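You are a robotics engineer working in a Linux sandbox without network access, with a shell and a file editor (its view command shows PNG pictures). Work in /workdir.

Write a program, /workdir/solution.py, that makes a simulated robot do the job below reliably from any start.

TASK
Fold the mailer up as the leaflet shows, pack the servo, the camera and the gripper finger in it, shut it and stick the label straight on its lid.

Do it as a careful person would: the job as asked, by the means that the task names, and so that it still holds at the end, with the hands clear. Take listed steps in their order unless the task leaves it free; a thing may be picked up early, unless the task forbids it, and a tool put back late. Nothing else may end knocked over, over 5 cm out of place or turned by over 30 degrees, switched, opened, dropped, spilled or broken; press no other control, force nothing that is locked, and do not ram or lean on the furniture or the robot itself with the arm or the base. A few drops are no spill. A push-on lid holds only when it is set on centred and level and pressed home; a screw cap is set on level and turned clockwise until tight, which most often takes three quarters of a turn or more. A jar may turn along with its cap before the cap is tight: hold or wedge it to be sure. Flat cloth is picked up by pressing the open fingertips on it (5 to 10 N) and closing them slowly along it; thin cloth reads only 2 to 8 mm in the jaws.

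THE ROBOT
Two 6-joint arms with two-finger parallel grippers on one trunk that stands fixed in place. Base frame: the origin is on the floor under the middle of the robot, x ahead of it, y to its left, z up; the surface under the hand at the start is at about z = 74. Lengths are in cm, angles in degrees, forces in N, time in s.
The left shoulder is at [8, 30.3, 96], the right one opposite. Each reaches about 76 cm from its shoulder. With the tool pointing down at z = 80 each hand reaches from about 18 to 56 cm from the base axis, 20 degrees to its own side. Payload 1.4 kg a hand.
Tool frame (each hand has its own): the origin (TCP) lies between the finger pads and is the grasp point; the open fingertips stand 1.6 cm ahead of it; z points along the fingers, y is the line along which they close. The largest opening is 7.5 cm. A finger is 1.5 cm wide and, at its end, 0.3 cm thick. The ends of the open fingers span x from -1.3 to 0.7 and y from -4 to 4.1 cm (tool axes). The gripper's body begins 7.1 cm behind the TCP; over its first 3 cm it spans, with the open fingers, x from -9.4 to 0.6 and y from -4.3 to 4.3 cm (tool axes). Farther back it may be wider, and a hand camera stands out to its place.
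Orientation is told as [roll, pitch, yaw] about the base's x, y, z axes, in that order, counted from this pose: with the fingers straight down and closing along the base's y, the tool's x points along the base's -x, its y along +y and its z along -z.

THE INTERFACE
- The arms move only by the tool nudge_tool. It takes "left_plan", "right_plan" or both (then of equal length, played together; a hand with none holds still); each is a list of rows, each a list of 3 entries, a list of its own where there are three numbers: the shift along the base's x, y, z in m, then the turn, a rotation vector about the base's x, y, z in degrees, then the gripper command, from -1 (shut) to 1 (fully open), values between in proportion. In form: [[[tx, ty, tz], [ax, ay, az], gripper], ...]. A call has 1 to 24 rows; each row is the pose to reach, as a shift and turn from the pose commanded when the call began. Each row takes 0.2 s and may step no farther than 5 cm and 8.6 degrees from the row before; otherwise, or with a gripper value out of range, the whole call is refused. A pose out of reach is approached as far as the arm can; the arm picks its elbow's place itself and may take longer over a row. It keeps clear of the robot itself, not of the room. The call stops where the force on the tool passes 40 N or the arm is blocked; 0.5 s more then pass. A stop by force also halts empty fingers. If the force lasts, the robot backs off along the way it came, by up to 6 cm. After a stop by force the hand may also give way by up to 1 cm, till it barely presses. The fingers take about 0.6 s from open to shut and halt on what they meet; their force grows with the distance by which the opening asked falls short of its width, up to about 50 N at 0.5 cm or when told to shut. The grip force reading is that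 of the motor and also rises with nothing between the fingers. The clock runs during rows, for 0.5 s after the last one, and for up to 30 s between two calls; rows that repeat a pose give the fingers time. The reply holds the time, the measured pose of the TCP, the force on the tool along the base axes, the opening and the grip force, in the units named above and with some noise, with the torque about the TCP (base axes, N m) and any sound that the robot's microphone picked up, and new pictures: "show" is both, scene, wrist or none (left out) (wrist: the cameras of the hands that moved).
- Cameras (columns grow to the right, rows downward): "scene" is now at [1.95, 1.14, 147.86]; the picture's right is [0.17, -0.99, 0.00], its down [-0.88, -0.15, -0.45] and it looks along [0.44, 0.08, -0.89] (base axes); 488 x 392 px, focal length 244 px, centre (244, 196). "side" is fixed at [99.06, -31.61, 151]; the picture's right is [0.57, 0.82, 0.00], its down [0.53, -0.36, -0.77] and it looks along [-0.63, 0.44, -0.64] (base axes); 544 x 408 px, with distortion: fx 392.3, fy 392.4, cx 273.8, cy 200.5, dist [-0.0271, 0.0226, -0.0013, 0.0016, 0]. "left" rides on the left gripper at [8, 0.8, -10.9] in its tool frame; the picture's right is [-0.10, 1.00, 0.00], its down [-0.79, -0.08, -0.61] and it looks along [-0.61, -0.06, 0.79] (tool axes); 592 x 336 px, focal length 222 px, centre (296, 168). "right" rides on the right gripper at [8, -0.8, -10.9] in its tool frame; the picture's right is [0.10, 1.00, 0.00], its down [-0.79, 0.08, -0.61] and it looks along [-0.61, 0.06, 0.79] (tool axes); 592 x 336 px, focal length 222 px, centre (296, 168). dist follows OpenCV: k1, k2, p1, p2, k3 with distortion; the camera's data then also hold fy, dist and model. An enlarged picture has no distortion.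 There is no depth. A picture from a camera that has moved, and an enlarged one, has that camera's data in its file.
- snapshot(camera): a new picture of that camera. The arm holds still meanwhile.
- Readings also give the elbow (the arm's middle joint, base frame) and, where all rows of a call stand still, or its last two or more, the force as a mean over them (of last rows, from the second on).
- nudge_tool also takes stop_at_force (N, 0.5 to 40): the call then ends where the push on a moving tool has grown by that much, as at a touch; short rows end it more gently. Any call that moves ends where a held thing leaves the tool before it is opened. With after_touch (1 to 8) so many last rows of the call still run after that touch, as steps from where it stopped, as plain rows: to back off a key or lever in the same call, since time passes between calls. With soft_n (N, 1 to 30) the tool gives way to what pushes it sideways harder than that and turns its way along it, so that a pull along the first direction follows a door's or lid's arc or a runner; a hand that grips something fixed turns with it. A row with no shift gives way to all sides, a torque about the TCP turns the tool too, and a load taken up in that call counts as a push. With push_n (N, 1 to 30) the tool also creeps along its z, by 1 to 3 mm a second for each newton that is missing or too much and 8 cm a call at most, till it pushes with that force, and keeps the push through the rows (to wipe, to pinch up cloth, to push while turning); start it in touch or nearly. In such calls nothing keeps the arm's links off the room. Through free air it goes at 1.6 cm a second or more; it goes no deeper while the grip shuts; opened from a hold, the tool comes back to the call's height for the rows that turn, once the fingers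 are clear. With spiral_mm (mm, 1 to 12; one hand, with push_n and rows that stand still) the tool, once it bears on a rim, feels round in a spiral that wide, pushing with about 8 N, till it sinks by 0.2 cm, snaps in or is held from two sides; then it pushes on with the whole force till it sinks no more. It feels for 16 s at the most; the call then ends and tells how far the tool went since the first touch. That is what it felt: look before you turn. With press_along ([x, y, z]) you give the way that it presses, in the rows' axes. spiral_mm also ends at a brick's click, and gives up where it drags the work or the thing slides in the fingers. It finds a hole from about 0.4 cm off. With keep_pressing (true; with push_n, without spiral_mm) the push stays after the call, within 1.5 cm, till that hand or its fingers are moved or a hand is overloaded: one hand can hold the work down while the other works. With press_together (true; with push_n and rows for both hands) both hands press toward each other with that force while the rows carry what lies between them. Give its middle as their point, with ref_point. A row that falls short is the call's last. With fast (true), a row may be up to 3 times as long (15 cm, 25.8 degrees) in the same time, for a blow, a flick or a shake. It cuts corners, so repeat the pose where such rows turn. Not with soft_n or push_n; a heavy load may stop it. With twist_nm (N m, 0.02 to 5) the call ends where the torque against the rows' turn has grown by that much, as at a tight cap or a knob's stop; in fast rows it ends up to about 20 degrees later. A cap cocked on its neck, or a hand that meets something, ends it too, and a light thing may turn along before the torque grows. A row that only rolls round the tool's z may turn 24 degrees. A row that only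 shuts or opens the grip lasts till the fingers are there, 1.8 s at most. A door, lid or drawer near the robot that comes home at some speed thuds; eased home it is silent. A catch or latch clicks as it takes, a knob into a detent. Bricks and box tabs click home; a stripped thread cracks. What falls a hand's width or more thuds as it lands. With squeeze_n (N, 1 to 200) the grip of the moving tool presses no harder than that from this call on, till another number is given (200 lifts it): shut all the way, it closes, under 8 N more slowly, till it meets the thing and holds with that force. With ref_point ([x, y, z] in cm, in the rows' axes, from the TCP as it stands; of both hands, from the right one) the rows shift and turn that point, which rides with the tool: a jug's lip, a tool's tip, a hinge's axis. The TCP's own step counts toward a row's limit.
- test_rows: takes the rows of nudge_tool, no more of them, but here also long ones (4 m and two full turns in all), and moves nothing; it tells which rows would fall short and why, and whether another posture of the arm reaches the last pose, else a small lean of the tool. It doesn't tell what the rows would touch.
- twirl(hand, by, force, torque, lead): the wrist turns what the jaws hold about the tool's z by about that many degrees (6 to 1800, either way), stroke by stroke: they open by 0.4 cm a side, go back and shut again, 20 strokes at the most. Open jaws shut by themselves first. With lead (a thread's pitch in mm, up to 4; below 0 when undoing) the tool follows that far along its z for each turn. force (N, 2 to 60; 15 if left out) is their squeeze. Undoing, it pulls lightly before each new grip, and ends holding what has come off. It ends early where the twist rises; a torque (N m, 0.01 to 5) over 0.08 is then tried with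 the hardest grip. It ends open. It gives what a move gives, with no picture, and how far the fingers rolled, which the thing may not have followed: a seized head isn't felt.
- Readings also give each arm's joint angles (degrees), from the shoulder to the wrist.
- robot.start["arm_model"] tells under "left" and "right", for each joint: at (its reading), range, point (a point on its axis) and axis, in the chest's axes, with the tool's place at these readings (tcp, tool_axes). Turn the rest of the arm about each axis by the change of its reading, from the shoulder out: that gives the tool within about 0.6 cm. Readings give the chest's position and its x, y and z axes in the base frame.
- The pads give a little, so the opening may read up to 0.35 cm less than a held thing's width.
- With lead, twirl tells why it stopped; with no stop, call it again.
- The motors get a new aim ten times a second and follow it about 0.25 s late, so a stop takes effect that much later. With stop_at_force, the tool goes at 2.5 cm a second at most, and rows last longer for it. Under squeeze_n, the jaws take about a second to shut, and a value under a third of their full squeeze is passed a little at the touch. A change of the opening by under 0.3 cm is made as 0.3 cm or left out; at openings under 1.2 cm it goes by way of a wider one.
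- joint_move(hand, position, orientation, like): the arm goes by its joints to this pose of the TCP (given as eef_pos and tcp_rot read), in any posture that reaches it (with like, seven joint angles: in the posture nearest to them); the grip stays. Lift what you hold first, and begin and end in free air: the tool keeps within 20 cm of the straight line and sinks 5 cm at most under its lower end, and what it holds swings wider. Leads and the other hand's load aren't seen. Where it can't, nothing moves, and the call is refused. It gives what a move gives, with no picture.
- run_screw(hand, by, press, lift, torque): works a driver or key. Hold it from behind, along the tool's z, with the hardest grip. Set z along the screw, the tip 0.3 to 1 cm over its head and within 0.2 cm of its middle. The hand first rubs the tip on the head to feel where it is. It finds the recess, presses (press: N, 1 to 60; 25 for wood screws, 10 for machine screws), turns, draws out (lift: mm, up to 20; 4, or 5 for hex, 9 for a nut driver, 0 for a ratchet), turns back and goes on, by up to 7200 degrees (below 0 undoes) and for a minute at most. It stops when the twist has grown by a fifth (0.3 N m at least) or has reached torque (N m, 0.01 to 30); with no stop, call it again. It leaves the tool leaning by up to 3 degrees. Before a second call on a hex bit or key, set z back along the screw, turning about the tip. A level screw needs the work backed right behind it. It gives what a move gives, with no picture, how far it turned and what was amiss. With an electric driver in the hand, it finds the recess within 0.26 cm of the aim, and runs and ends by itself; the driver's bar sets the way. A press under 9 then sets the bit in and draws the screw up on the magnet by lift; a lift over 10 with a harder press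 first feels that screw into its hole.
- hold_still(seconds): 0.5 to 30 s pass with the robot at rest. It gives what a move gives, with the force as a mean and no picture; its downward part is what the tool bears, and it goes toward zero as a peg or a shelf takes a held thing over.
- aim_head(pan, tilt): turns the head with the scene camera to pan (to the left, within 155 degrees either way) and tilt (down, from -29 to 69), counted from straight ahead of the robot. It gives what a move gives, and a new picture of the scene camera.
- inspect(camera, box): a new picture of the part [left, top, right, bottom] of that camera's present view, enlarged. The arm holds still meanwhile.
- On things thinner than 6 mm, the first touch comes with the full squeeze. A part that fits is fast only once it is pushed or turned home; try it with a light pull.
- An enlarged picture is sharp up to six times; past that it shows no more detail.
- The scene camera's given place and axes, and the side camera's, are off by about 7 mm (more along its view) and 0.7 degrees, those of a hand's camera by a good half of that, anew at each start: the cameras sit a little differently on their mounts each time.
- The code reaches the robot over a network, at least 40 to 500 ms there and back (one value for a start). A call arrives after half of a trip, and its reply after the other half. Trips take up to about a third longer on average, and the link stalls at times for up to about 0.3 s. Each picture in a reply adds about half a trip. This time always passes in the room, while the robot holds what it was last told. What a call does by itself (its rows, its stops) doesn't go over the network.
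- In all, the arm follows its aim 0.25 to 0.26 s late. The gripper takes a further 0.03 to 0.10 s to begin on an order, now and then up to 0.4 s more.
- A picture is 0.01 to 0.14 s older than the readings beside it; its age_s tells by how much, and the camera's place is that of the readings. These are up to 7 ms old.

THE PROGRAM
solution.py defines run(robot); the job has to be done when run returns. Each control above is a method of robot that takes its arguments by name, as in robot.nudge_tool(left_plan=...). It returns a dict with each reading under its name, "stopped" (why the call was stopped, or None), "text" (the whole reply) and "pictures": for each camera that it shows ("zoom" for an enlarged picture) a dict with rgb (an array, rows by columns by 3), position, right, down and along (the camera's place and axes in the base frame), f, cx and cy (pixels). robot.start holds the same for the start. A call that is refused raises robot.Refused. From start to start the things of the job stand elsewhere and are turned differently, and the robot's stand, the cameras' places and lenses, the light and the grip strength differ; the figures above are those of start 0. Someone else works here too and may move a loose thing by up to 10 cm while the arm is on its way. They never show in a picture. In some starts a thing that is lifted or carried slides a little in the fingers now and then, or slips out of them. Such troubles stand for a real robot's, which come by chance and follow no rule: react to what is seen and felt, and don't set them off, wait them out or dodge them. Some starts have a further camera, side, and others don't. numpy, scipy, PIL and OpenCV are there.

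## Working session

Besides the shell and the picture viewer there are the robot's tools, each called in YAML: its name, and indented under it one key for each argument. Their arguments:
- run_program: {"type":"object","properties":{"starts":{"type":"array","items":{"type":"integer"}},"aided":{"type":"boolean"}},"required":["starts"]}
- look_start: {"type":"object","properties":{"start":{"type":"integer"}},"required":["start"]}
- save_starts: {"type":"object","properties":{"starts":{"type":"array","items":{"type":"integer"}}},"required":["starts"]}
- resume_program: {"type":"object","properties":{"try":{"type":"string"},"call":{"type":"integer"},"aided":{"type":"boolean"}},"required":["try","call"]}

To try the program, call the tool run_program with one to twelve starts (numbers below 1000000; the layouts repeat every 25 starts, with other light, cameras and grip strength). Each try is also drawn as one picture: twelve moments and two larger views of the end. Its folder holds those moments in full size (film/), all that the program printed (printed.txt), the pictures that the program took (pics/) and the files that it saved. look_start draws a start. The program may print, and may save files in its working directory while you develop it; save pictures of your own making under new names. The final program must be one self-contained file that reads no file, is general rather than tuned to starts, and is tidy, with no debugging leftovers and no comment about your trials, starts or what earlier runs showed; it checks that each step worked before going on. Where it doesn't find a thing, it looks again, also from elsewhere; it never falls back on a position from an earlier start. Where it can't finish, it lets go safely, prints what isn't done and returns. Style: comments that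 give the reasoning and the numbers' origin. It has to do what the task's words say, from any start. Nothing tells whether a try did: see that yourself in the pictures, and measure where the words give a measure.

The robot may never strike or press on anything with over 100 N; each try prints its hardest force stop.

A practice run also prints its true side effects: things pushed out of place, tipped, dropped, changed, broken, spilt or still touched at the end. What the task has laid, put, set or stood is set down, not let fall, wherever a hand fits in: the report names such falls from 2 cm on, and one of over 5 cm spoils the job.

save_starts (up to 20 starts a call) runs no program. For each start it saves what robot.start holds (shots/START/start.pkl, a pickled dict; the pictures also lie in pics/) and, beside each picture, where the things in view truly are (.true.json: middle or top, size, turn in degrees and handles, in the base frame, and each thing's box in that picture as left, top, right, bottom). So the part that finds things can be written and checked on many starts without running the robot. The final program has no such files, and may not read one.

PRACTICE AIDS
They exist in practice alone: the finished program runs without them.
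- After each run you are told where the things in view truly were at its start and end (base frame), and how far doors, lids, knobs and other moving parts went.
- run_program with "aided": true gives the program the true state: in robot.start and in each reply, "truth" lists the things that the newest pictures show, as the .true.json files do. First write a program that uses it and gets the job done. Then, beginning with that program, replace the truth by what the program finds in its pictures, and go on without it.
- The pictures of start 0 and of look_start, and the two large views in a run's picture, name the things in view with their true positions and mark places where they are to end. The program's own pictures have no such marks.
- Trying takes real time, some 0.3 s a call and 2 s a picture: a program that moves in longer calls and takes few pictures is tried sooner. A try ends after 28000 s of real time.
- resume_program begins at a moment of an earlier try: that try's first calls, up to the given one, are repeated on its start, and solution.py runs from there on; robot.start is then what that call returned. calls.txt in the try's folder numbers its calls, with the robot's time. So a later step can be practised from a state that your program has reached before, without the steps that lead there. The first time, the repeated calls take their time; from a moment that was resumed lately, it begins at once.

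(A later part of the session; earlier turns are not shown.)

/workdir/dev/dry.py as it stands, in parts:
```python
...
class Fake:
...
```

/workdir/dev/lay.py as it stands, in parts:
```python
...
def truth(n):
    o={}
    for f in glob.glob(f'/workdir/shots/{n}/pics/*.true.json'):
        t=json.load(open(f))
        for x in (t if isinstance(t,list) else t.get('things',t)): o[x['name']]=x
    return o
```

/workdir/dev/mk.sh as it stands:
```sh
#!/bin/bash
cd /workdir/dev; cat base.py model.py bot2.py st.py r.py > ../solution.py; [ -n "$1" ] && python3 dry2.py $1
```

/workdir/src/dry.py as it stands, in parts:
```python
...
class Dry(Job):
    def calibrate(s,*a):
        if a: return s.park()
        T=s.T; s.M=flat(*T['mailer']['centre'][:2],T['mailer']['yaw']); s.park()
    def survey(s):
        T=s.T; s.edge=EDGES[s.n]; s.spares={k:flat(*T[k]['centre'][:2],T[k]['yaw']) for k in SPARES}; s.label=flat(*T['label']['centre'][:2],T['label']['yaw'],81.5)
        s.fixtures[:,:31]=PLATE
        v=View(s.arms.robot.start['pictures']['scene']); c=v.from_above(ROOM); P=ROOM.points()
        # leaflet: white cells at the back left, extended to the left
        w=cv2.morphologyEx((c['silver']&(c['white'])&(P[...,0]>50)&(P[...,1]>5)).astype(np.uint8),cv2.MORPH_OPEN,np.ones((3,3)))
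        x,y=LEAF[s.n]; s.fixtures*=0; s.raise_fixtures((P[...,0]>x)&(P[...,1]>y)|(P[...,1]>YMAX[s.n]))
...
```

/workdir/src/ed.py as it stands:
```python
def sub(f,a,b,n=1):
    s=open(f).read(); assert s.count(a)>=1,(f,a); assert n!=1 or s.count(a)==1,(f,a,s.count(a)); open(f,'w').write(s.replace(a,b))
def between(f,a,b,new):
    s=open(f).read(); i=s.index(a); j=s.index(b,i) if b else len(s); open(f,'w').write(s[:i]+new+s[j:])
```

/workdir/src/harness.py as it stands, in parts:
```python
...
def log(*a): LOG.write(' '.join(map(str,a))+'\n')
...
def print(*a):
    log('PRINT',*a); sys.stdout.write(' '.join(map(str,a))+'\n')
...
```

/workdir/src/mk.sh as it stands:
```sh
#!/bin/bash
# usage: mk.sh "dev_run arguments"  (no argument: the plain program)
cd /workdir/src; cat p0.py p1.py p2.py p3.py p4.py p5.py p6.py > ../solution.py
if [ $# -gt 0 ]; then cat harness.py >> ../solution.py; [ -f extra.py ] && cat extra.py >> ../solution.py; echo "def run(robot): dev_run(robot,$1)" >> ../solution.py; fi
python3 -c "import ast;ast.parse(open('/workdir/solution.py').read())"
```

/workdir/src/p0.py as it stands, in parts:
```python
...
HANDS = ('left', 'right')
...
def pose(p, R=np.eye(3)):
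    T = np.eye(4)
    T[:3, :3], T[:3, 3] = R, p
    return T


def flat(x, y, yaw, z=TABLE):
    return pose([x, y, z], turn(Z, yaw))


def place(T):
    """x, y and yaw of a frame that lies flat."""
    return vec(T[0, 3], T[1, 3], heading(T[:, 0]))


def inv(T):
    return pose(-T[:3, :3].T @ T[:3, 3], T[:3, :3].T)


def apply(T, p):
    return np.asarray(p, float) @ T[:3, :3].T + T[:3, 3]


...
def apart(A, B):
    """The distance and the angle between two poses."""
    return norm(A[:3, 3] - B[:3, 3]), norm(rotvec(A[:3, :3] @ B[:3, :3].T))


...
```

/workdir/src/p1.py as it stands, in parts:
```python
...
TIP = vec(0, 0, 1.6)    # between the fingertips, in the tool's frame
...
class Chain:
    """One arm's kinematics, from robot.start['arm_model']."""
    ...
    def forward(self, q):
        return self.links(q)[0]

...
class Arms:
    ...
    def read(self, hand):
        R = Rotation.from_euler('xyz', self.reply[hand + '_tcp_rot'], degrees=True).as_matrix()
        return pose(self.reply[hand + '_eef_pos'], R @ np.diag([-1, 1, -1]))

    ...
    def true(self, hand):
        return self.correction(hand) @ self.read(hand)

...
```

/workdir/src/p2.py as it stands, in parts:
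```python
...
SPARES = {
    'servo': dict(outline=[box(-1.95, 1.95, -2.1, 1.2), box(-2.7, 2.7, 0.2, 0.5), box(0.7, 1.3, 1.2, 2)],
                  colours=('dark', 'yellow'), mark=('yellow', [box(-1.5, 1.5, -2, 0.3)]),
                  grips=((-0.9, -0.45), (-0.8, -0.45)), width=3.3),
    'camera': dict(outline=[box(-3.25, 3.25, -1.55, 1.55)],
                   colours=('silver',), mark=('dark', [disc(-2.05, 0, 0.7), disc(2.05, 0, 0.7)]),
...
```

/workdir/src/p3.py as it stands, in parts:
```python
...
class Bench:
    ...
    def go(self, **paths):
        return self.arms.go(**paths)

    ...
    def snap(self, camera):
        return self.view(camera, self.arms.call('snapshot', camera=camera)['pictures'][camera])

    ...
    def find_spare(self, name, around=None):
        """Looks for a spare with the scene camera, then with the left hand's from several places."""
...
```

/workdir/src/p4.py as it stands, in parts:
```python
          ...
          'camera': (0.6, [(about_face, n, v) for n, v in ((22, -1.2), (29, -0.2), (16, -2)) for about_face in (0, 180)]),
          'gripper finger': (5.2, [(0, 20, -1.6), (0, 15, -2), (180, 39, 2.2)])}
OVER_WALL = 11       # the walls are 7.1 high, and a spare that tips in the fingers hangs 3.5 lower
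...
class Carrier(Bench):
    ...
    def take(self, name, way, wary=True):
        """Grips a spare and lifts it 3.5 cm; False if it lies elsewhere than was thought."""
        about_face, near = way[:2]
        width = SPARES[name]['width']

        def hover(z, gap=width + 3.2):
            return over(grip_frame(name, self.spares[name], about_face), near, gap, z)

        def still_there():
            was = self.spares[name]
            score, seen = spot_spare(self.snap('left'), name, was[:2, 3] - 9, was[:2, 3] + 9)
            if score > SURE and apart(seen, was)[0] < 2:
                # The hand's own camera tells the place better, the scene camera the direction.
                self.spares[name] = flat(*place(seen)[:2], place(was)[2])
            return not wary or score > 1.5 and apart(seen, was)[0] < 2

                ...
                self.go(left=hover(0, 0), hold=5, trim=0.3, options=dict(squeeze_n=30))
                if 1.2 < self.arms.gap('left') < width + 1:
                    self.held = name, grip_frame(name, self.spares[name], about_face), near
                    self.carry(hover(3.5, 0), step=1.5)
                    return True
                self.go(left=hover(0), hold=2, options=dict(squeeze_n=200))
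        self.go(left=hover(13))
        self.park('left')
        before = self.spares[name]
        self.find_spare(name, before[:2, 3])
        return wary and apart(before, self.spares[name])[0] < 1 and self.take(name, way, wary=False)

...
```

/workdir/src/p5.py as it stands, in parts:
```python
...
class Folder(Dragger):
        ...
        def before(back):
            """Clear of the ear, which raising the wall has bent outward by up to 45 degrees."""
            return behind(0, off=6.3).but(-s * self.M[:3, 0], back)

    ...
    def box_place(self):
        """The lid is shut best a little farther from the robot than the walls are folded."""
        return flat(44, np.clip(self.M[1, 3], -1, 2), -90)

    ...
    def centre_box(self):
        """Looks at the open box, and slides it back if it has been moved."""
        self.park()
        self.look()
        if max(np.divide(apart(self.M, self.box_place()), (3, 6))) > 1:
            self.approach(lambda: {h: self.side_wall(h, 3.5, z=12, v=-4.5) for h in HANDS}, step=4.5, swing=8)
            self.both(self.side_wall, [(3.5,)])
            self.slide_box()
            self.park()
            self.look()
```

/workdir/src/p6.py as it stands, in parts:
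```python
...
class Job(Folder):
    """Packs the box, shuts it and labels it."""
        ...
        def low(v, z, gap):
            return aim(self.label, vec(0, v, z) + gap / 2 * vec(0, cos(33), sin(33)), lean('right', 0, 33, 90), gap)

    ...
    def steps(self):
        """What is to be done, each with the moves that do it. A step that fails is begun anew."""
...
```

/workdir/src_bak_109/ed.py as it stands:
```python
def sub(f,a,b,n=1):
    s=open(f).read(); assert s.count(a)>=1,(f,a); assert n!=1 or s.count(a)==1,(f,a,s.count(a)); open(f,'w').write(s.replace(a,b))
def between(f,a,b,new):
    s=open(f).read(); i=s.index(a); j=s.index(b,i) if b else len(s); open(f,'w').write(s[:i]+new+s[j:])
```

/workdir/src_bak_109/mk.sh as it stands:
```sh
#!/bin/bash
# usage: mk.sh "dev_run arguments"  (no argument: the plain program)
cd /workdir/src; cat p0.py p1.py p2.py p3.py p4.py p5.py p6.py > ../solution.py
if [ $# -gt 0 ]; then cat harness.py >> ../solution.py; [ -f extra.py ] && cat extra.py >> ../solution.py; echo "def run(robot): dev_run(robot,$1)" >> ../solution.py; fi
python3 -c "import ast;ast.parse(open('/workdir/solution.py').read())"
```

```bash
cd /workdir; for d in runs/109_* runs/088_*; do echo -n "${d: -3} "; sed -n '/=== 11,0/,/=== 14,0/p' $d/log.txt | grep -E "SPOT gripper" | sed 's/.*finger//; s/  */ /g' | awk '{printf "%s | ", $0} END {print ""}' | cut -c1-330; done; sed -n 379,410p src/p2.py
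```

```text
175  3.62 [ 41.2 46.6 -156. ] err [-0.2 -0.1 -0. ] |  2.98 [ 42. 47. -156.] err [ 0.6 0.3 -0. ] |  3.33 [ 42.3 47.2 -156. ] err [ 0.9 0.5 -0. ] | 
177  3.56 [61.6 33.2 26. ] err [-0.9 0.2 0. ] |  3.43 [62.3 33.9 26. ] err [-0.2 0.9 0. ] |  3.46 [62.5 34.4 28. ] err [0. 1.4 2. ] | 
180  3.65 [40.6 41.9 2. ] err [-0.2 -0.1 1. ] |  3.39 [40.8 41.8 0. ] err [ 0. -0.2 -1. ] |  3.44 [40.6 41.8 2. ] err [-0.2 -0.2 1. ] | 
183  3.54 [58.6 19.4 34. ] err [-0.2 -0.2 0. ] |  3.41 [59.3 19.5 32. ] err [ 0.5 -0.1 -2. ] |  3.39 [59.6 19.7 34. ] err [0.8 0.1 0. ] | 
186  2.08 [ 22.3 10.5 -14. ] err [ 1.9 -0.7 0. ] |  2.12 [23.6 10.5 -2. ] err [ 3.2 -0.7 12. ] |  2.14 [ 23.3 10.4 -10. ] err [ 2.9 -0.8 4. ] |  2.44 [ 22. 10.8 -14. ] err [ 1.6 -0.4 -0. ] |  1.21 [ 44.6 30.6 170. ] err [ 24.2 19.4 -176. ] |  1.62 [ 43. -2.3 -166. ] err [ 22.6 -13.5 -152. ] |  1.47 [ 43.5 -1.3 174. ] err [ 23.1 -12.
190  3.61 [49.9 25.9 0. ] err [-0.2 0. 1. ] |  3.38 [50.1 25.9 -2. ] err [-0. 0. -1.] |  3.37 [50.3 26. 2. ] err [0.2 0.1 3. ] | 
191  3.58 [ 53. 34.1 -50. ] err [-0.7 -0. -0. ] |  3.41 [ 53.5 33.9 -50. ] err [-0.2 -0.2 -0. ] |  3.41 [ 53.6 33.8 -50. ] err [-0.1 -0.3 -0. ] | 
192  3.57 [40.7 31.4 42. ] err [-0. 0.1 0. ] |  3.49 [40.3 31.3 42. ] err [-0.4 -0. 0. ] |  3.48 [40.4 31.5 44. ] err [-0.3 0.2 2. ] | 
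193  3.62 [44.9 32.4 0. ] err [-0.2 0.2 0. ] |  3.39 [44.9 32.3 2. ] err [-0.2 0.1 2. ] |  3.39 [44.8 32.1 -2. ] err [-0.3 -0.1 -2. ] | 
194  3.67 [ 52.2 25.9 -178. ] err [-0.8 0.1 1. ] |  3.07 [ 52.7 26.1 180. ] err [-0.3 0.3 -1. ] |  3.41 [ 53.1 26.4 180. ] err [ 0.1 0.6 -1. ] | 
197  3.61 [51. 42.6 88. ] err [-0.3 -0. 1. ] |  3.51 [51.5 43.2 86. ] err [ 0.2 0.6 -1. ] |  3.48 [51.4 43.3 88. ] err [0.1 0.7 1. ] | 
198  3.64 [38.3 57.3 48. ] err [ 0.1 -0.2 1. ] |  3.48 [38.4 57.8 48. ] err [0.2 0.3 1. ] |  3.45 [38.7 58.1 48. ] err [0.5 0.6 1. ] | 
152  3.62 [61.8 33. 26. ] err [-0.7 -0.1 0. ] |  3.52 [62.6 33.2 28. ] err [0.1 0.1 2. ] |  3.55 [63. 33.5 28. ] err [0.5 0.4 2. ] | 
155  3.65 [40.1 41.8 2. ] err [-0.2 0.1 2. ] |  3.36 [40.5 41.6 -2. ] err [ 0.2 -0.1 -2. ] |  3.40 [40.7 41.8 2. ] err [0.4 0.1 2. ] | 
158 
160  3.58 [ 40. 51.1 104. ] err [-0.2 -0.1 0. ] |  3.49 [ 40. 51.7 104. ] err [-0.2 0.5 0. ] |  3.42 [ 40. 51.6 104. ] err [-0.2 0.4 0. ] | 
161 
163  3.60 [50.2 27.8 0. ] err [-0.3 -0.1 1. ] |  3.35 [50.4 28. -2. ] err [-0.1 0.1 -1. ] |  3.37 [50.6 28.1 -2. ] err [ 0.1 0.2 -1. ] | 
164  3.58 [36.2 34.1 0. ] err [-0.4 -0.2 1. ] |  3.34 [36. 34.1 0. ] err [-0.6 -0.2 1. ] |  3.37 [35.6 34. -2. ] err [-1. -0.3 -1. ] | 
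165 
166 
167 
171  3.64 [40.4 32.4 2. ] err [-0.3 0.2 1. ] |  3.40 [40. 32.4 2. ] err [-0.7 0.2 1. ] |  3.40 [40.1 32.3 2. ] err [-0.6 0.1 1. ] | 
172 
def spot_spare(view, name, low, high):
    """A spare's frame and its score, from 0 to about 4: a coarse search, then a fine one."""
    spare = SPARES[name]
    yaws = range(0, 360, 12)
    for cell in (0.3, 0.1):
        chart = Chart(low, high, cell, TABLE + SPARE_HEIGHT)
        colour = view.from_above(chart)
        ground = colour['table'] | colour['card']
        own = np.any([colour[c] for c in spare['colours']], 0)
        # Seen from above at the level of its top, its sides stretch toward the camera.
        camera = view.T[:3, 3] - vec(*(np.add(low, high) / 2), TABLE)
        smear = camera[:2] / camera[2] * SPARE_HEIGHT

        def score_at(yaw):
            half = int(7.5 / cell)
            top, whole = (stamp(spare['outline'], yaw, cell, half, s) for s in ((0, 0), smear))
            return (overlap(own, top) + overlap(colour[spare['mark'][0]], stamp(spare['mark'][1], yaw, cell, half))
                    - overlap(ground, whole) + 2 * overlap(ground, grown(whole, round(0.6 / cell)) - whole))

        score, frame = best_match(chart, yaws, score_at)
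        low, high, yaws = frame[:2, 3] - 8, frame[:2, 3] + 8, place(frame)[2] + np.r_[-14:15:2, 166:195:2]
    return score, frame


def spot_label(view, low, high):
    """The label's frame on its feeder, to half a centimetre, and its score, from 0 to about 2."""
    chart = Chart(low, high, 0.4, LABEL_LEVEL)
    colour = view.from_above(chart)

    def score_at(yaw):
        label, feeder = (stamp([outline], yaw, chart.cell, 32) for outline in (LABEL, FEEDER))
        return overlap(colour['white'], label) + overlap(colour['dark'] | ~colour['white'] & ~colour['table']
```

```bash
cd /workdir; cat src/fake.py; sed -n '/=== 15,0/,$p' runs/109_start183/log.txt | cut -c1-220 | head -40
```

```text
# kinematic stand-in for the robot: checks reach, hand-hand and hand-body clearance
import sys,pickle,os,runpy,json,glob,numpy as np
sys.path.insert(0,'/workdir/dev')
from base import *
import hand
from lay import truth
np.set_printoptions(legacy='1.25',suppress=True,precision=1,linewidth=200)
class Fake:
    class Refused(Exception): pass
    def __init__(s,n):
        s.start=pickle.load(open(f'/workdir/shots/{n}/start.pkl','rb')); s.start['truth']=list(truth(n).values()); s.r=dict(s.start); s.r['text']=''; s.n=0; s.fake=n
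        s.ch={h:Chain(s.start['arm_model'][h],np.array(s.start['chest position'])) for h in HANDS}
        s.T={h:pose(s.r[h+'_eef_pos'],from_rpy(s.r[h+'_tcp_rot'])) for h in HANDS}
        s.q={h:np.array(s.r[h+'_joint angles'])[[0,1,3,4,5,6]] for h in HANDS}; s.watch=None; s.check=True
    def nudge_tool(s,left_plan=None,right_plan=None,**k):
        s.r=dict(s.r); s.n+=1; T0=dict(s.T); N=len(left_plan or right_plan); worst={}
        for i in range(N):
            for h,pl in (('left',left_plan),('right',right_plan)):
                if pl is None: continue
                d,a,g=pl[i]; T=pose(T0[h][:3,3]+100*np.array(d),from_rotvec(a)@T0[h][:3,:3]); q,e=s.ch[h].solve(T,s.q[h])
                if e>0.1: print('ROW SHORT',s.n,h,i,T[:3,3].round(1),q.round(0),e)
                s.T[h],s.q[h]=T,q
                s.r[h+'_eef_pos']=T[:3,3].tolist(); s.r[h+'_tcp_rot']=to_rpy(T[:3,:3]).tolist(); s.r[h+'_joint angles']=np.insert(q,2,0).tolist(); s.r[h+'_finger_gap']=3.75*(g+1)
            if hasattr(s,'__dict__') and 'rec' in s.__dict__: s.rec.append((s.what,s.n,dict(s.T),dict(s.q),{h:s.r[h+'_finger_gap'] for h in HANDS}))
            if s.check and (N-1-i)%3==0:
                A={h:hand.arm(h,s.q[h],s.r[h+'_finger_gap']) for h in HANDS}; found=[]
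                if np.linalg.norm(s.T['left'][:3,3]-s.T['right'][:3,3])<45:
                    d=hand.dist(A['left'],A['right'])
                    if d[0]<3: found.append((f'hands {d[1]}-{d[2]}',d[0]))
                for h,pl in (('left',left_plan),('right',right_plan)):
                    if pl is None: continue
                    for kp,p in A[h].items():
                        db=np.hypot(np.maximum(p[:,0]-15,0),np.maximum(p[:,2]-89.5,0)).min()
                        if db<1 and kp not in('upper','fore'): found.append((f'{h[0]} {kp}-beam',db))
                    m=np.minimum(s.q[h]-s.ch[h].range[:,0],s.ch[h].range[:,1]-s.q[h])
                    if s.q[h][2]<50: found.append((f'{h[0]} elbow',s.q[h][2]))
                    if m.min()<5: found.append((f'{h[0]} J{m.argmin()+1}',m.min()))
                    if s.watch: found+=s.watch(h,A[h],s.T[h],s.r[h+'_finger_gap'])
                for kk,d in found: worst[kk]=min(worst.get(kk,99),d)
        if worst: print('  ',s.n,' '.join(f'[{k} {d:.1f}]' for k,d in worst.items()))
        s.r['t']+=0.5+0.2*N
        return s.r
    def __getattr__(s,n):
        if n.startswith('__'): raise AttributeError(n)
        def f(**k):
            s.n+=1; r=dict(s.r); r['pictures']=dict(s.start['pictures'],zoom=s.start['pictures']['scene']); return r
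        return f
if __name__=='__main__':
    os.makedirs('/tmp/dry',exist_ok=True); os.chdir('/tmp/dry')
    R=Fake(int(sys.argv[1])); runpy.run_path('/workdir/solution.py')['run'](R); print('dry ok',R.r['t'])
=== 15,0 bending the wings call 348 t 656 22:09:17
349   l[-21.0,1.8,22.1] e[0,-0.2,0.1] F[1,-3,-1] g3.51 r[21.0,2.1,21.7] e[0,0.1,-0.3] F[0,-4,-2] g3.51  
350   l[-17.8,5.9,20.4] e[0,-0.2,0.1] F[0,1,0] g3.51 r[17.8,6.4,20.3] e[0,0.3,0] F[0,-3,-1] g3.51  
351 LOOK [ 44.2  -0.5 -91.6] err [-0.2 -0.1 -0.6] n 171  
352   l[-12.8,6.3,15.7] e[0.3,0.1,0.6] F[-1,0,1] g3.51 r[13.1,6.2,15.2] e[0,0,0.1] F[0,-2,0] g3.51  
353   l[-13.0,6.2,15.5] e[0.2,0.1,0.4] F[-1,-1,2] g0.21 r[13.1,6.3,15.1] e[0,0.1,0] F[2,-1,1] g0.21  
354   l[-8.5,1.8,15.4] e[-0.1,0,0.3] F[-2,-2,2] g0.21 r[8.7,1.9,14.8] e[0.3,0.1,-0.3] F[2,0,-1] g0.21  Rw=94 Lw=93 
355   l[-8.5,-2.4,10.8] e[-0.1,-0.1,0.1] F[0,0,4] g0.21 r[8.9,-2.3,10.7] e[0.5,0,0] F[1,0,2] g0.21  
=== 16,0 bending the flap call 355 t 674 22:09:59
356   l[-8.7,-2.4,10.8] e[-0.2,-0.1,0.1] F[0,0,5] g0.21 r[9.2,-2.3,10.8] e[0.5,0.1,0.1] F[1,1,0] g0.21  Rw=92 
357   r[8.9,-2.3,10.7] e[0.2,0,0.1] F[0,0,1] g1.50  Rw=88 
358   r[8.9,-5.5,11.8] e[0.1,0,0.1] F[0,0,-2] g1.50  lid=38 
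359   r[16.0,-7.1,15.1] e[0,-0.1,0.1] F[-1,-1,-1] g3.00  
360   r[14.4,-3.3,19.1] e[0.1,0.1,-0.1] F[1,0,1] g3.00  
361   r[8.2,-3.6,19.1] e[-0.1,-0.2,-0.1] F[0,-1,1] g3.00  
362   r[8.2,-3.2,19.2] e[-0.1,0.2,0.1] F[0,1,0] g0.24  MAI(44.9,-0.5,0.3,-91,t1) CAM(45.0,-1.0,1.3,-1,t1) GRI(45.0,-5.4,1.4,-1,t1) 
363   l[-8.8,-2.4,10.7] e[-0.2,0,0.1] F[0,-1,0] g0.21 r[8.2,-3.1,19.3] e[-0.1,0.3,0.1] F[0,0,2] g0.21  Lw=90 
364   l[-8.9,-2.5,10.4] e[-0.1,-0.2,-0.2] F[1,0,-1] g1.50  Lw=88 
365   l[-8.6,-5.5,11.8] e[0.1,0,0.1] F[1,1,-2] g1.50  
366   l[-16.1,-7.0,14.1] e[-0.1,0,0.1] F[0,-1,-1] g3.00  
369   l[0.7,7.2,2.6] e[0.1,0.2,0.2] F[0,1,-1] g00  SER(43.6,3.9,1.3,178,t1) stopped in row 15 (left hand): the arm was blocked; the commanded pose is now the measured one
FAILED Stopped('a move ended early: stopped in row 15 (left hand): the arm was blocked; the commanded pose is now the measured one')
370   l[0.8,7.7,2.8] e[0.1,0.6,0.2] F[0,4,-1] g1.20  
371   r[6.6,-3.1,19.2] e[0,0,0] F[1,0,0] g1.41  MAI(41.6,-0.4,0.2,-84) SER(40.1,3.8,1.2,-177) CAM(42.0,-1.0,1.2,6) GRI(42.5,-5.4,1.2,6) lid=26 Rw=84 
372   l[-3.5,8.1,5.5] e[-0.2,0.2,0] F[1,3,-1] g1.20  MAI(41.1,-0.4,0.1,-83) SER(39.5,3.8,1.2,-176) CAM(41.4,-1.1,1.2,7) GRI(42.1,-5.4,1.2,7) Lw=84 
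373   l[-3.4,7.9,11.7] e[-0.1,0,0.2] F[1,2,-1] g1.20  
374   r[11.6,-3.0,19.5] e[-0.1,0.1,-0.1] F[-2,-1,1] g1.41  MAI(41.0,-1.0,0.1,-86) SER(39.7,3.3,1.2,-179) CAM(41.4,-1.6,1.2,4) GRI(41.9,-6.0,1.2,4) lid=19 Rw=79 Lw=79 
375   r[11.6,-3.0,25.5] e[-0.1,0.1,-0.1] F[-1,1,-1] g1.41  
378   l[-37.9,-20.5,25.2] e[-0.1,0.2,0.2] F[0,-1,-2] g00 r[38.1,-18.3,26.0] e[0,0,0] F[0,0,0] g00  MAI(38.2,0.6,0.1,-69) SER(35.7,4.4,1.2,-162) CAM(39.0,-0.1,1.2,20) GRI(40.6,-4.2,1.2,20) stopped in row 14 (left hand): t
=== 16,0 bending the flap call 378 t 712 22:11:28
379   l[-9.9,-3.4,8.0] e[-1.4,-1.1,-2.6] F[-3,-2,3] g00 a[-5,5,0] r[9.3,-2.2,10.6] e[0.7,0.1,-0.1] F[2,0,3] g00  MAI(42.0,-1.1,0.1,-65) SER(38.8,2.7,1.2,-159) CAM(42.6,-1.8,1.2,23) GRI(44.4,-5.8,1.2,24) Rw=114 Lw=94 
380   r[9.3,-2.3,10.6] e[0.6,0.1,-0.1] F[1,0,1] g1.50  Rw=121 
381   r[9.0,-5.5,11.8] e[0.3,0,0.1] F[-1,1,-1] g1.50  MAI(42.5,-1.7,0.2,-63) SER(39.2,2.0,1.2,-157) CAM(43.2,-2.3,1.2,25) GRI(45.0,-6.4,1.2,26) Rw=83 Lw=83 
382   r[16.0,-7.0,15.0] e[0,0,0] F[0,-1,-1] g3.00  lid=24 
383   r[14.3,-3.4,19.1] e[0,0,-0.1] F[0,-1,1] g3.00  
384   r[8.3,-3.5,19.2] e[0,-0.1,0] F[0,-2,2] g3.00  Rw=81 
385   r[8.2,-3.5,19.0] e[-0.1,-0.1,-0.2] F[0,-1,0] g00  
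FAILED Failed('the right hand has no card between its fingers')
386   l[-10,-1.8,7.6] e[-0.1,0.1,0] F[-2,-1,0] g1.20  MAI(42.6,-2.3,0.1,-62) SER(39.3,1.5,1.2,-157) CAM(43.2,-2.8,1.2,25) GRI(45.2,-6.9,1.2,27) lid=20 Lw=79 
387   r[6.6,-3.5,18.6] e[0,-0.1,-0.2] F[1,0,0] g1.20  
```

```bash
cd /workdir; cat > /tmp/scan.py <<'E'
import sys
sys.argv=['x','[]','-q']
exec(open('/workdir/src/dry.py').read())
import io,contextlib
def trial(x,y,yaw,first=15,last=18,turn_=0):
    R=fake.Fake(3); R.check=False; R.rec=[]; R.what=''; global J
    J=Dry(R); J.T=truth(3); J.n=3
    call=J.arms.call
    def c(name,**k):
        r=call(name,**k); J.arms.heard+='click'
        if getattr(J,'cur',None) and r['left_finger_gap']<0.1: J.arms.reply=dict(r,left_finger_gap=3)
        return r
    J.arms.call=c
    J.calibrate(); J.survey(); J.M=flat(x,y,yaw); J.box_place=lambda:J.M
    J.folds=dict(front=90,back=90); 
    for h in HANDS: J.folds.update({f'{h} wall':90,f'{h} rim':90,f'{h} inner':90,f'{h} front ear':90,f'{h} back ear':90})
    R.rec.clear(); o=''
    with contextlib.redirect_stdout(io.StringIO()):
      try:
        for i,(what,step) in enumerate(J.steps()):
            if not first<=i<=last: continue
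            if i==17: J.M=J.M@flat(0,0,turn_,0)
            for j,m in enumerate(step):
                R.what=f'{i}.{j}'
                if (i,j)!=(18,0): m()
      except Failed as e: o=f'FAILED {R.what} {e}'
    s=''
    for w in sorted(set(r[0] for r in R.rec)):
        s+=f' {w}:'
        for h in HANDS:
            q=np.array([r[3][h] for r in R.rec if r[0]==w]); m=np.minimum(q-R.ch[h].range[:,0],R.ch[h].range[:,1]-q).min(0); m[2]=99
            s+=f'{h[0]}{q[:,2].min():.0f}'+(f'(J{m.argmin()+1}:{m.min():.0f})' if m.min()<8 else '')+' '
    print(x,y,yaw,s,o)
for a in eval(os.environ['A']): trial(*a)
E
A="[(x,y,w,15,18,8) for x in (44,) for w in (-90,-85) for y in (-1,1,3,5,7)]+[(42.5,y,-90,15,18,8) for y in (1,3,5)]" python3 /tmp/scan.py
```

```text
44 -1 -90  15.0:l64 r64(J4:7)  16.0:l42 r123(J5:4)  17.0:l54 r67(J5:7)  17.1:l68 r84  18.1:l57 r106  
44 1 -90  15.0:l64(J4:7) r64  16.0:l44 r124(J6:4)  17.0:l57 r62  17.1:l70 r80  18.1:l62 r106  
44 3 -90  15.0:l63(J4:4) r64  16.0:l45(J4:7) r123(J6:4)  17.0:l58 r55  17.1:l70 r75  18.1:l67 r105  
44 5 -90  15.0:l61(J4:4) r64  16.0:l45(J4:4) r121(J6:4)  17.0:l59 r47  17.1:l70 r70  18.1:l70 r103  
44 7 -90  15.0:l59(J4:4) r63  16.0:l44(J4:4) r119(J6:4)  17.0:l60 r36  17.1:l69 r64  18.1:l72 r101  
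44 -1 -85  15.0:l76 r48(J4:4)  16.0:l59 r102(J5:4)  17.0:l65 r68(J5:4)  17.1:l76 r83  18.1:l61 r103  
44 1 -85  15.0:l75 r49(J4:4)  16.0:l60 r113(J5:4)  17.0:l67 r62(J5:7)  17.1:l78 r79  18.1:l66 r102  
44 3 -85  15.0:l75 r49(J4:4)  16.0:l60 r116(J5:4)  17.0:l69 r56(J5:7)  17.1:l79 r75  18.1:l70 r100  
44 5 -85  15.0:l73 r48(J4:4)  16.0:l60(J4:7) r116(J6:4)  17.0:l70 r48  17.1:l80 r69  18.1:l74 r99  
44 7 -85  15.0:l72(J4:6) r47(J4:5)  16.0:l59(J4:4) r114(J6:4)  17.0:l70 r38  17.1:l79 r63  18.1:l77 r97  
42.5 1 -90  15.0:l70 r71  16.0:l55 r128(J6:4)  17.0:l65 r67  17.1:l76 r84  18.1:l69 r106  
42.5 3 -90  15.0:l69(J4:7) r71  16.0:l55(J4:5) r127(J6:4)  17.0:l66 r61  17.1:l77 r79  18.1:l73 r106  
42.5 5 -90  15.0:l68(J4:4) r70  16.0:l55(J4:4) r125(J6:4)  17.0:l67 r54  17.1:l76 r74  18.1:l76 r106  
```

```bash
cd /workdir; python3 - <<'E'
s=open('/tmp/scan.py').read()
s=s.replace("    R.rec.clear(); o=''","""    R.rec.clear(); o=''; dev={}
    for h in HANDS:
        def nearest(T,q,tip,h=h,ch=J.arms.chain[h]):
            q=Chain.nearest(ch,T,q,tip); a=apart(ch.forward(q),T)[1]
            if a>1: dev[R.what+h[0]]=max(dev.get(R.what+h[0],0),round(a))
            return q
        J.arms.chain[h]=copy.copy(J.arms.chain[h]); J.arms.chain[h].nearest=partial(nearest,ch=J.arms.model[h])""").replace("print(x,y,yaw,s,o)","print(x,y,yaw,s,o,dev)")
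open('/tmp/scan.py','w').write(s)
E
A="[(44,2,-90,15,18,8),(44,-1,-90,15,18,8)]+[(x,y,w,15,18,8) for x in (43,42) for w in (-90,-88) for y in (-1,1,3)]" python3 /tmp/scan.py
```

```text
44 2 -90  15.0:l63(J4:5) r64  16.0:l44 r124(J6:4)  17.0:l57 r59  17.1:l70 r77  18.1:l65 r106   {}
44 -1 -90  15.0:l64 r64(J4:7)  16.0:l42 r123(J5:4)  17.0:l54 r67(J5:7)  17.1:l68 r84  18.1:l57 r106   {'16.0r': 1}
43 -1 -90  15.0:l69 r68  16.0:l50 r126(J5:4)  17.0:l60 r70(J5:7)  17.1:l72 r86  18.1:l62 r106   {'16.0r': 1}
43 1 -90  15.0:l68 r69  16.0:l51 r127(J6:4)  17.0:l62 r65  17.1:l74 r82  18.1:l67 r106   {}
43 3 -90  15.0:l67(J4:6) r69  16.0:l52(J4:6) r125(J6:4)  17.0:l64 r59  17.1:l75 r78  18.1:l71 r106   {'16.0r': 2}
43 -1 -88  15.0:l73 r63(J4:5)  16.0:l56 r121(J5:4)  17.0:l64 r70(J5:7)  17.1:l76 r86  18.1:l63 r106   {'16.0r': 3}
43 1 -88  15.0:l73 r64(J4:7)  16.0:l57 r124(J5:4)  17.0:l66 r65(J5:7)  17.1:l77 r82  18.1:l68 r106   {}
43 3 -88  15.0:l72 r64  16.0:l58(J4:7) r123(J6:4)  17.0:l68 r59  17.1:l79 r78  18.1:l72 r106   {}
42 -1 -90  15.0:l73 r72  16.0:l57 r129(J5:4)  17.0:l65 r73(J5:7)  17.1:l77 r89  18.1:l66 r106   {'16.0r': 2}
42 1 -90  15.0:l72 r73  16.0:l58 r129(J6:4)  17.0:l67 r68  17.1:l78 r85  18.1:l71 r106   {}
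42 3 -90  15.0:l71(J4:7) r73  16.0:l58(J4:5) r128(J6:4)  17.0:l69 r62  17.1:l79 r81  18.1:l75 r106   {'16.0r': 2}
42 -1 -88  15.0:l77 r68(J4:7)  16.0:l62 r124(J5:4)  17.0:l69 r73(J5:4)  17.1:l80 r89  18.1:l68 r106   {'16.0r': 3}
42 1 -88  15.0:l77 r68  16.0:l63 r127(J5:4)  17.0:l71 r68(J5:7)  17.1:l81 r85  18.1:l72 r106   {}
42 3 -88  15.0:l76 r68  16.0:l63(J4:7) r126(J6:4)  17.0:l72 r63  17.1:l83 r80  18.1:l76 r106   {}
```

```bash
cd /workdir/src; python3 - <<'E'
from ed import *
sub('p4.py',"(180, 39, 2.2)","(180, 43, 3)")
sub('p4.py','''                # The hand's own camera tells the place better, the scene camera the direction.
                self.spares[name] = flat(*place(seen)[:2], place(was)[2])
''','''                # The hand's own camera tells the place better, but it sees the spare's length foreshortened.
                along, across, _ = apply(inv(first), seen[:3, 3])
                self.spares[name] = first @ pose([along / 2, across, 0])
''')
sub('p4.py','''        width = SPARES[name]['width']

        def hover''','''        first, width = self.spares[name], SPARES[name]['width']

        def hover''')
sub('p4.py','''        before = self.spares[name]
        self.find_spare(name, before[:2, 3])
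        return wary and apart(before, self.spares[name])[0] < 1''','''        self.find_spare(name, first[:2, 3])
        return wary and apart(first, self.spares[name])[0] < 1''')
sub('p5.py',"flat(44, np.clip(self.M[1, 3], -1, 2), -90)","flat(42.5, np.clip(self.M[1, 3], 0.5, 2), -89)")
sub('p5.py',"apart(self.M, self.box_place()), (3, 6)","apart(self.M, self.box_place()), (2.5, 4.5)")
E
for r in 109_start186 109_start190 088_start171; do sed -n '/=== 18,0/,/=== 18,1/p' ../runs/$r/log.txt | cut -c1-200 | head -16; done
```

```text
=== 18,0 sticking the label on call 528 t 896 22:19:26
530 LABEL 0.98 [ 37.4 -49.2 -82.9] 81.50 ([37.0, -49.2, 81.5], -83.0)
531   r[47.4,-17.4,12.8] e[0.1,-0.4,0.2] F[1,0,1] g4.00  
532 LABEL 0.93 [ 37.4 -49.1 -82.2] 81.71 ([37.0, -49.2, 81.5], -83.0)
533   r[47.1,-15.9,7.6] e[-0.1,0,0] F[-1,-1,0] g4.00  
534   r[47.2,-15.8,7.5] e[0,0,-0.1] F[-1,-1,0] g4.00  
535   r[47.3,-14.1,7.6] e[0,0,0] F[-1,-1,0] g4.00  
536   r[47.2,-13.8,8.7] e[0,-0.4,-0.1] F[-1,-1,-1] g4.00  LAB(37.1,-49.2,8.1,-83) 
537   r[47.3,-14.9,7.4] e[0,0.2,-0.1] F[0,-1,0] g00  LAB(39.4,-49.8,7.6,-87,t1) 
538   r[47.1,-11.6,13.8] e[-0.1,0.2,0.1] F[0,0,0] g00  
539   r[47.1,-11.6,17.8] e[-0.1,0.2,0.1] F[0,1,0] g00  
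=== 18,1 sticking the label on call 539 t 912 22:19:53
=== 18,0 sticking the label on call 552 t 930 22:20:18
554 LABEL 0.43 [ 40.8 -48.8   3.8] 81.50 ([39.4, -49.8, 81.6], -87.0)
555   r[34.5,-23.1,26.0] e[-0.1,0,0] F[-1,-1,-1] g00  
558 LABEL 0.47 [ 40.9 -50.7   3.5] 81.50 ([39.4, -49.8, 81.6], -87.0)
=== 18,0 sticking the label on call 432 t 728 22:13:40
434 LABEL 1.00 [ 57.1 -42.2 -78.3] 81.50 ([57.3, -42.2, 81.5], -78.0)
435   r[44.1,-1.3,12.7] e[0,-0.2,0.1] F[-1,0,1] g3.99  
436 LABEL 0.98 [ 57.  -42.3 -77.5] 82.20 ([57.3, -42.2, 81.5], -78.0)
437   r[44.3,-0.4,8.2] e[0,-0.3,0.1] F[0,-1,0] g3.99  
438   r[44.1,0.2,7.9] e[-0.2,0.1,-0.2] F[-1,-1,0] g3.99  
439   r[44.4,1.8,8.1] e[0.1,0.1,0] F[-1,-2,1] g3.99  
440   r[44.2,2.1,8.5] e[-0.1,-0.4,-0.7] F[-1,-2,0] g3.99  
441   r[44.4,1.7,9.0] e[0.2,0.9,1.0] F[1,2,1] g03  LAB(57.9,-42.1,8.6,-78) 
442   r[44.2,4.1,14.2] e[-0.1,0,0] F[0,-1,0] g03  LAB(58.7,-41.9,11.5,-78,t60) 
443   r[44.3,4.1,18.1] e[0,-0.1,-0.1] F[0,0,0] g03  LAB(58.7,-41.9,15.4,-78,t60) 
=== 18,1 sticking the label on call 443 t 745 22:14:12
=== 18,0 sticking the label on call 437 t 748 19:13:53
439 LABEL 0.98 [ 39.2 -48.  -77.9] 81.50 ([40.0, -48.2, 81.5], -77.0)
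440   r[47.0,-17.2,12.7] e[-0.1,0,0.1] F[0,1,1] g3.94  
441 LABEL 0.93 [ 39.1 -47.9 -77.1] 81.85 ([40.0, -48.2, 81.5], -77.0)
442   r[47.0,-16.3,7.8] e[0,-0.2,0.1] F[0,-1,2] g3.94  
443   r[46.8,-16.0,7.7] e[-0.1,0,-0.1] F[0,0,0] g3.94  
444   r[46.7,-14.4,7.4] e[-0.1,0,-0.4] F[-1,-2,1] g3.97  LAB(40.0,-48.2,7.5,-77,t2) 
445   r[46.7,-13.4,9.1] e[-0.1,0.2,0.2] F[0,0,-1] g3.97  LAB(40.5,-48.1,8.5,-77,t48) 
446   r[47.0,-11.2,11.0] e[0.1,4.0,3.3] F[-4,2,7] g0.19  LAB(42.2,-48.8,9.9,-103,t95) 
447   r[46.5,-11.9,13.9] e[-0.2,0.1,0] F[-1,-1,-1] g05  LAB(41.3,-49.0,11.8,-97,t60) 
448   r[46.6,-11.9,17.8] e[-0.1,0.1,-0.1] F[-1,-1,-2] g05  LAB(41.3,-49.0,15.8,-97,t60) 
=== 18,1 sticking the label on call 448 t 766 19:14:36
```

```bash
cd /workdir; sed -n '410,460p' src/p2.py; grep -h -A14 '"label' shots/11/pics/*scene.true.json 2>/dev/null | head -60; ls shots/11 shots/11/pics
```

```text
        return overlap(colour['white'], label) + overlap(colour['dark'] | ~colour['white'] & ~colour['table']
                                                         & ~colour['card'] & colour['seen'], feeder * (1 - label))

    score, frame = best_match(chart, range(0, 360, 6), score_at)
    return score, pose([0, 0, LABEL_LEVEL - TABLE]) @ frame


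def fit_label(view, frame, rise):
    """Fits a label's frame to its bright edge; its height may be off by about `rise`.

    Also gives the share of its edge that agrees to 1.5 pixels.
    """
    _, point, way = along_edges([np.array(LABEL, float)], 0.3)
    spread = vec(1, 1, 8, rise)

    def state(x):
        return pose(frame[:3, 3] + x[[0, 1, 3]], turn(Z, x[2]) @ frame[:3, :3])

    def errors(x):
        return np.r_[((view.project(apply(state(x), point)) - edge) * normal).sum(1)[clear], x / spread]

    x = np.zeros(4)
    bright = np.nan_to_num(view.light * np.minimum(view.blue, 1))
    for reach in (0.9, 0.5, 0.3):
        pixel, ahead, outside = (view.project(apply(state(x), point + d))
                                 for d in (0, 0.05 * way, reach * np.cross(way, Z)))
        normal = (ahead - pixel)[:, ::-1] * [-1, 1]
        normal /= np.linalg.norm(normal, axis=1)[:, None]
        steps = np.linspace(-1, 1, 41)
        line = pixel[:, None] + steps[:, None] * (outside - pixel)[:, None]
        profile = np.nan_to_num(view.sample(bright, line))
        fall = np.clip(profile[:, :-1] - profile[:, 1:], 0, None) ** 3
        clear = profile[:, :20].max(1) > 1.25 * profile[:, 20:].min(1)
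        edge = ((line[:, 1:] + line[:, :-1]) / 2 * fall[..., None]).sum(1) / (fall.sum(1)[:, None] + 1e-12)
        x = least_squares(errors, x, loss='cauchy', f_scale=4 * reach, x_scale=spread).x
    return state(x), (np.abs(errors(x)[:-4]) < 1.5).sum() / len(point)


def spot_held_label(view, frame):
    """fit_label for a label that may lie 2 cm and 24 degrees from `frame`."""
    inside = raised(list(itertools.product(np.linspace(-2.7, 2.7, 7), np.linspace(-1, 3.7, 6))), 0)

    def whiteness(F):
        return view.colours(view.project(apply(F, inside)))['silver'].mean()

    guesses = [pose(frame[:3, 3] + u * frame[:3, 0] + v * frame[:3, 1], turn(Z, yaw) @ frame[:3, :3])
               for u, v, yaw in itertools.product(np.linspace(-2, 2, 9), (0, -0.7, 0.7, -1.4), range(-24, 25, 8))]
    guesses.sort(key=lambda F: 0.002 * apart(F, frame)[1] + 0.02 * apart(F, frame)[0] - whiteness(F))
    return max((fit_label(view, F, 0.003) for F in guesses[:3]), key=lambda fit: fit[1])
{"time_s": 0.0, "things": [{"name": "mailer", "centre": [33.0, -9.2, 74.1], "size": [19.6, 12.3, 0.3], "yaw": -96.0, "tilt": 0, "foot_top_z": [74.0, 74.3], "box": [204, 175, 269, 220]}, {"name": "servo", "centre": [38.5, 22.0, 74.9], "size": [5.4, 4.2, 1.8], "yaw": 145.0, "tilt": 0, "foot_top_z": [74.0, 75.8], "box": [129, 202, 146, 213]}, {"name": "mailer inside", "top": [33.4, -9.2, 74.3], "size": [15.2, 9.6], "yaw": -96.0}, {"name": "camera", "centre": [47.9, 11.9, 74.9], "size": [6.8, 3.4, 1.8], "yaw": 33.0, "tilt": 0, "foot_top_z": [74.0, 75.8], "box": [161, 173, 174, 184]}, {"name": "gripper finger", "centre": [20.4, 11.2, 74.9], "size": [8.0, 2.9, 1.8], "yaw": -14.0, "tilt": 0, "foot_top_z": [74.0, 75.8], "box": [177, 237, 189, 258]}, {"name": "label", "centre": [37.0, -49.2, 81.5], "size":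 [6.0, 8.0, 0.0], "yaw": -83.0, "tilt": 0, "foot_top_z": [81.5, 81.6], "box": [332, 132, 361, 156]}, {"name": "mailer right outer wall", "centre": [31.7, -22.4, 74.1], "moves": "turns", "axis": [-0.99, 0.1, 0.0], "pivot": [32.0, -19.0, 74.1], "now": 0.0, "shut_open": [90.0, 0.0], "box": [260, 171, 289, 208]}, {"name": "mailer right wall top", "centre": [31.3, -26.1, 74.1], "moves": "turns", "axis": [-0.99, 0.1, 0.0], "pivot": [31.3, -25.7, 74.1], "now": 0.0, "shut_open": [90.0, 0.0], "box": [279, 172, 291, 203]}, {"name": "mailer right back ear", "centre": [41.2, -22.3, 74.1], "handles": [[40.5, -24.5, 74.1]], "moves": "turns", "axis": [-0.99, 0.1, 0.0], "pivot": [41.6, -19.6, 74.1], "now": 0.0, "shut_open": [90.0, 0.0], "box": [255, 158, 275, 175]}, {"name": "mailer right inner wall", "centre": [30.9, -29.7, 74.1], "handles": [[30.7, -32.3, 74.1]], "moves": "turns", "axis": [-0.99, 0.1, 0.0], "pivot": [31.3, -26.4, 74.1], "now": 0.0, "shut_open": [90.0, 0.0], "box": [281, 169, 310, 202]}, {"name": "mailer right front ear", "centre": [22.4, -20.4, 74.1], "handles": [[22.6, -22.6, 74.1]], "moves": "turns", "axis": [-0.99, 0.1, 0.0], "pivot": [22.5, -17.6, 74.1], "now": -0.0, "shut_open": [90.0, 0.0], "box": [268, 206, 289, 227]}, {"name": "mailer back wall", "centre": [42.5, -10.2, 74.1], "moves": "turns", "axis": [-0.1, -0.99, 0.0], "pivot": [39.2, -9.8, 74.1], "now": -0.0, "shut_open": [90.0, 0.0], "box": [202, 159, 259, 185]}, {"name": "mailer front wall", "centre": [23.6, -8.2, 74.1], "moves": "turns", "axis": [0.1, 0.99, 0.0], "pivot": [26.9, -8.6, 74.1], "now": 0.0, "shut_open": [90.0, 0.0], "box": [210, 208, 273, 240]}, {"name": "mailer left front ear", "centre": [24.9, 4.0, 74.1], "handles": [[25.5, 6.1, 74.1]], "moves": "turns", "axis": [0.99, -0.1, 0.0], "pivot":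 [24.4, 1.2, 74.1], "now": -0.0, "shut_open": [90.0, 0.0], "box": [193, 220, 213, 241]}, {"name": "mailer right lid wing", "centre": [50.8, -22.3, 74.1], "handles": [[51.8, -25.0, 74.1]], "moves": "turns", "axis": [-0.99, 0.1, 0.0], "pivot": [50.8, -19.8, 74.1], "now": 0.0, "shut_open": [90.0, 0.0], "box": [246, 134, 265, 158]}, {"name": "mailer left wall top", "centre": [34.8, 7.7, 74.1], "moves": "turns", "axis": [0.99, -0.1, 0.0], "pivot": [34.7, 7.4, 74.1], "now": 0.0, "shut_open": [90.0, 0.0], "box": [182, 190, 188, 223]}]}
shots/11:
pics
start.pkl

shots/11/pics:
000_left.json
000_left.png
000_left.true.json
000_right.json
000_right.png
000_right.true.json
000_scene.json
000_scene.png
000_scene.true.json
000_side.json
000_side.png
000_side.true.json
```

```bash
cd /workdir/src; python3 - <<'E'
from ed import *
between('p6.py',"        self.go(right=low(-5.4, -1.2, 4))","        self.label_in_hand = True",'''        self.go(right=low(-5.4, -1.3, 4))
        self.go(right=low(-5.2, -1.3, 4), trim=0.8)
        self.go(right=low(-3.5, -1.3, 4), step=0.5, trim=0.6)
        # The free end swings up about a line near v = -1.3, till it lies along the finger's pad.
        self.go(right=[low(v, z, 4) for v, z in ((-3.1, -0.5), (-2.7, 0.1), (-2.3, 0.55), (-2.1, 0.75))], step=0.3, trim=0.6)
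        self.go(right=[low(-2.1, 0.75, gap) for gap in (3.3, 2.6, 2, 1.4, 0.8, 0)], hold=2, trim=0.3)
        self.go(right=[low(v, z, 0) for v, z in ((-1.9, 1.8), (-1.3, 3), (-0.3, 4.5), (0.5, 6))], step=0.5)
''')
E
sed -n '/def take_label/,/def stick_label/p' p6.py
cat > extra.py <<'E'
OFFS={211:(0,0),221:(0.5,0),217:(0,0.5),236:(0.5,0.4),246:(-0.5,0.4),242:(-0.5,-0.5),200:(0.5,-0.5),205:(-0.6,0),202:(0,-0.6),216:(0.8,0),215:(0,0.8),219:(0,0)}
_fl2=fit_label
def fit_label(view,frame,rise):
    F,s=_fl2(view,frame,rise)
    if rise>0.01:
        o=OFFS[int(os.getcwd().split('start')[-1])]; log('OFFS',o); F=F@pose([0,*o])
    return F,s
def _end(job):
    job.snap('right'); t=PROXY.truth['label']; T=job.arms.true('right')@pose(TIP); log('HELD',apply(inv(T),t['centre']),t['yaw']-place(job.label)[2],t['tilt'])
Job.steps=lambda job:[('cal',[job.calibrate]),('label',[job.take_label,partial(_end,job)])]
E
./mk.sh "tries=1"; cd /tmp; python3 -c "import sys; sys.path.insert(0,'/workdir'); import solution"
```

```text
    def take_label(self):
        """The lower finger lifts the label's free end; then the fingers shut on it and peel it off."""
        def low(v, z, gap):
            return aim(self.label, vec(0, v, z) + gap / 2 * vec(0, cos(33), sin(33)), lean('right', 0, 33, 90), gap)

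        if self.label_in_hand:
            return
        for _ in range(3):
            self.find_label()
            self.go(right=[low(-6, 11, 4), low(-6.5, 4, 4)], step=4.5, swing=8, hold=1)
            # The hand's own camera tells where the label lies to the fingers, also in height.
            seen, share = fit_label(self.snap('right'), self.label, 0.03)
            if share > 0.4:
                break
            self.go(right=low(-6, 11, 4))
            self.park('right')
        else:
            raise Failed('the hand\'s camera does not see the label')
        self.label = seen
        self.go(right=low(-5.4, -1.3, 4))
        self.go(right=low(-5.2, -1.3, 4), trim=0.8)
        self.go(right=low(-3.5, -1.3, 4), step=0.5, trim=0.6)
        # The free end swings up about a line near v = -1.3, till it lies along the finger's pad.
        self.go(right=[low(v, z, 4) for v, z in ((-3.1, -0.5), (-2.7, 0.1), (-2.3, 0.55), (-2.1, 0.75))], step=0.3, trim=0.6)
        self.go(right=[low(-2.1, 0.75, gap) for gap in (3.3, 2.6, 2, 1.4, 0.8, 0)], hold=2, trim=0.3)
        self.go(right=[low(v, z, 0) for v, z in ((-1.9, 1.8), (-1.3, 3), (-0.3, 4.5), (0.5, 6))], step=0.5)
        self.label_in_hand = True
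        self.go(right=low(0.5, 10, 0), step=1.5)

    def stick_label(self):
```

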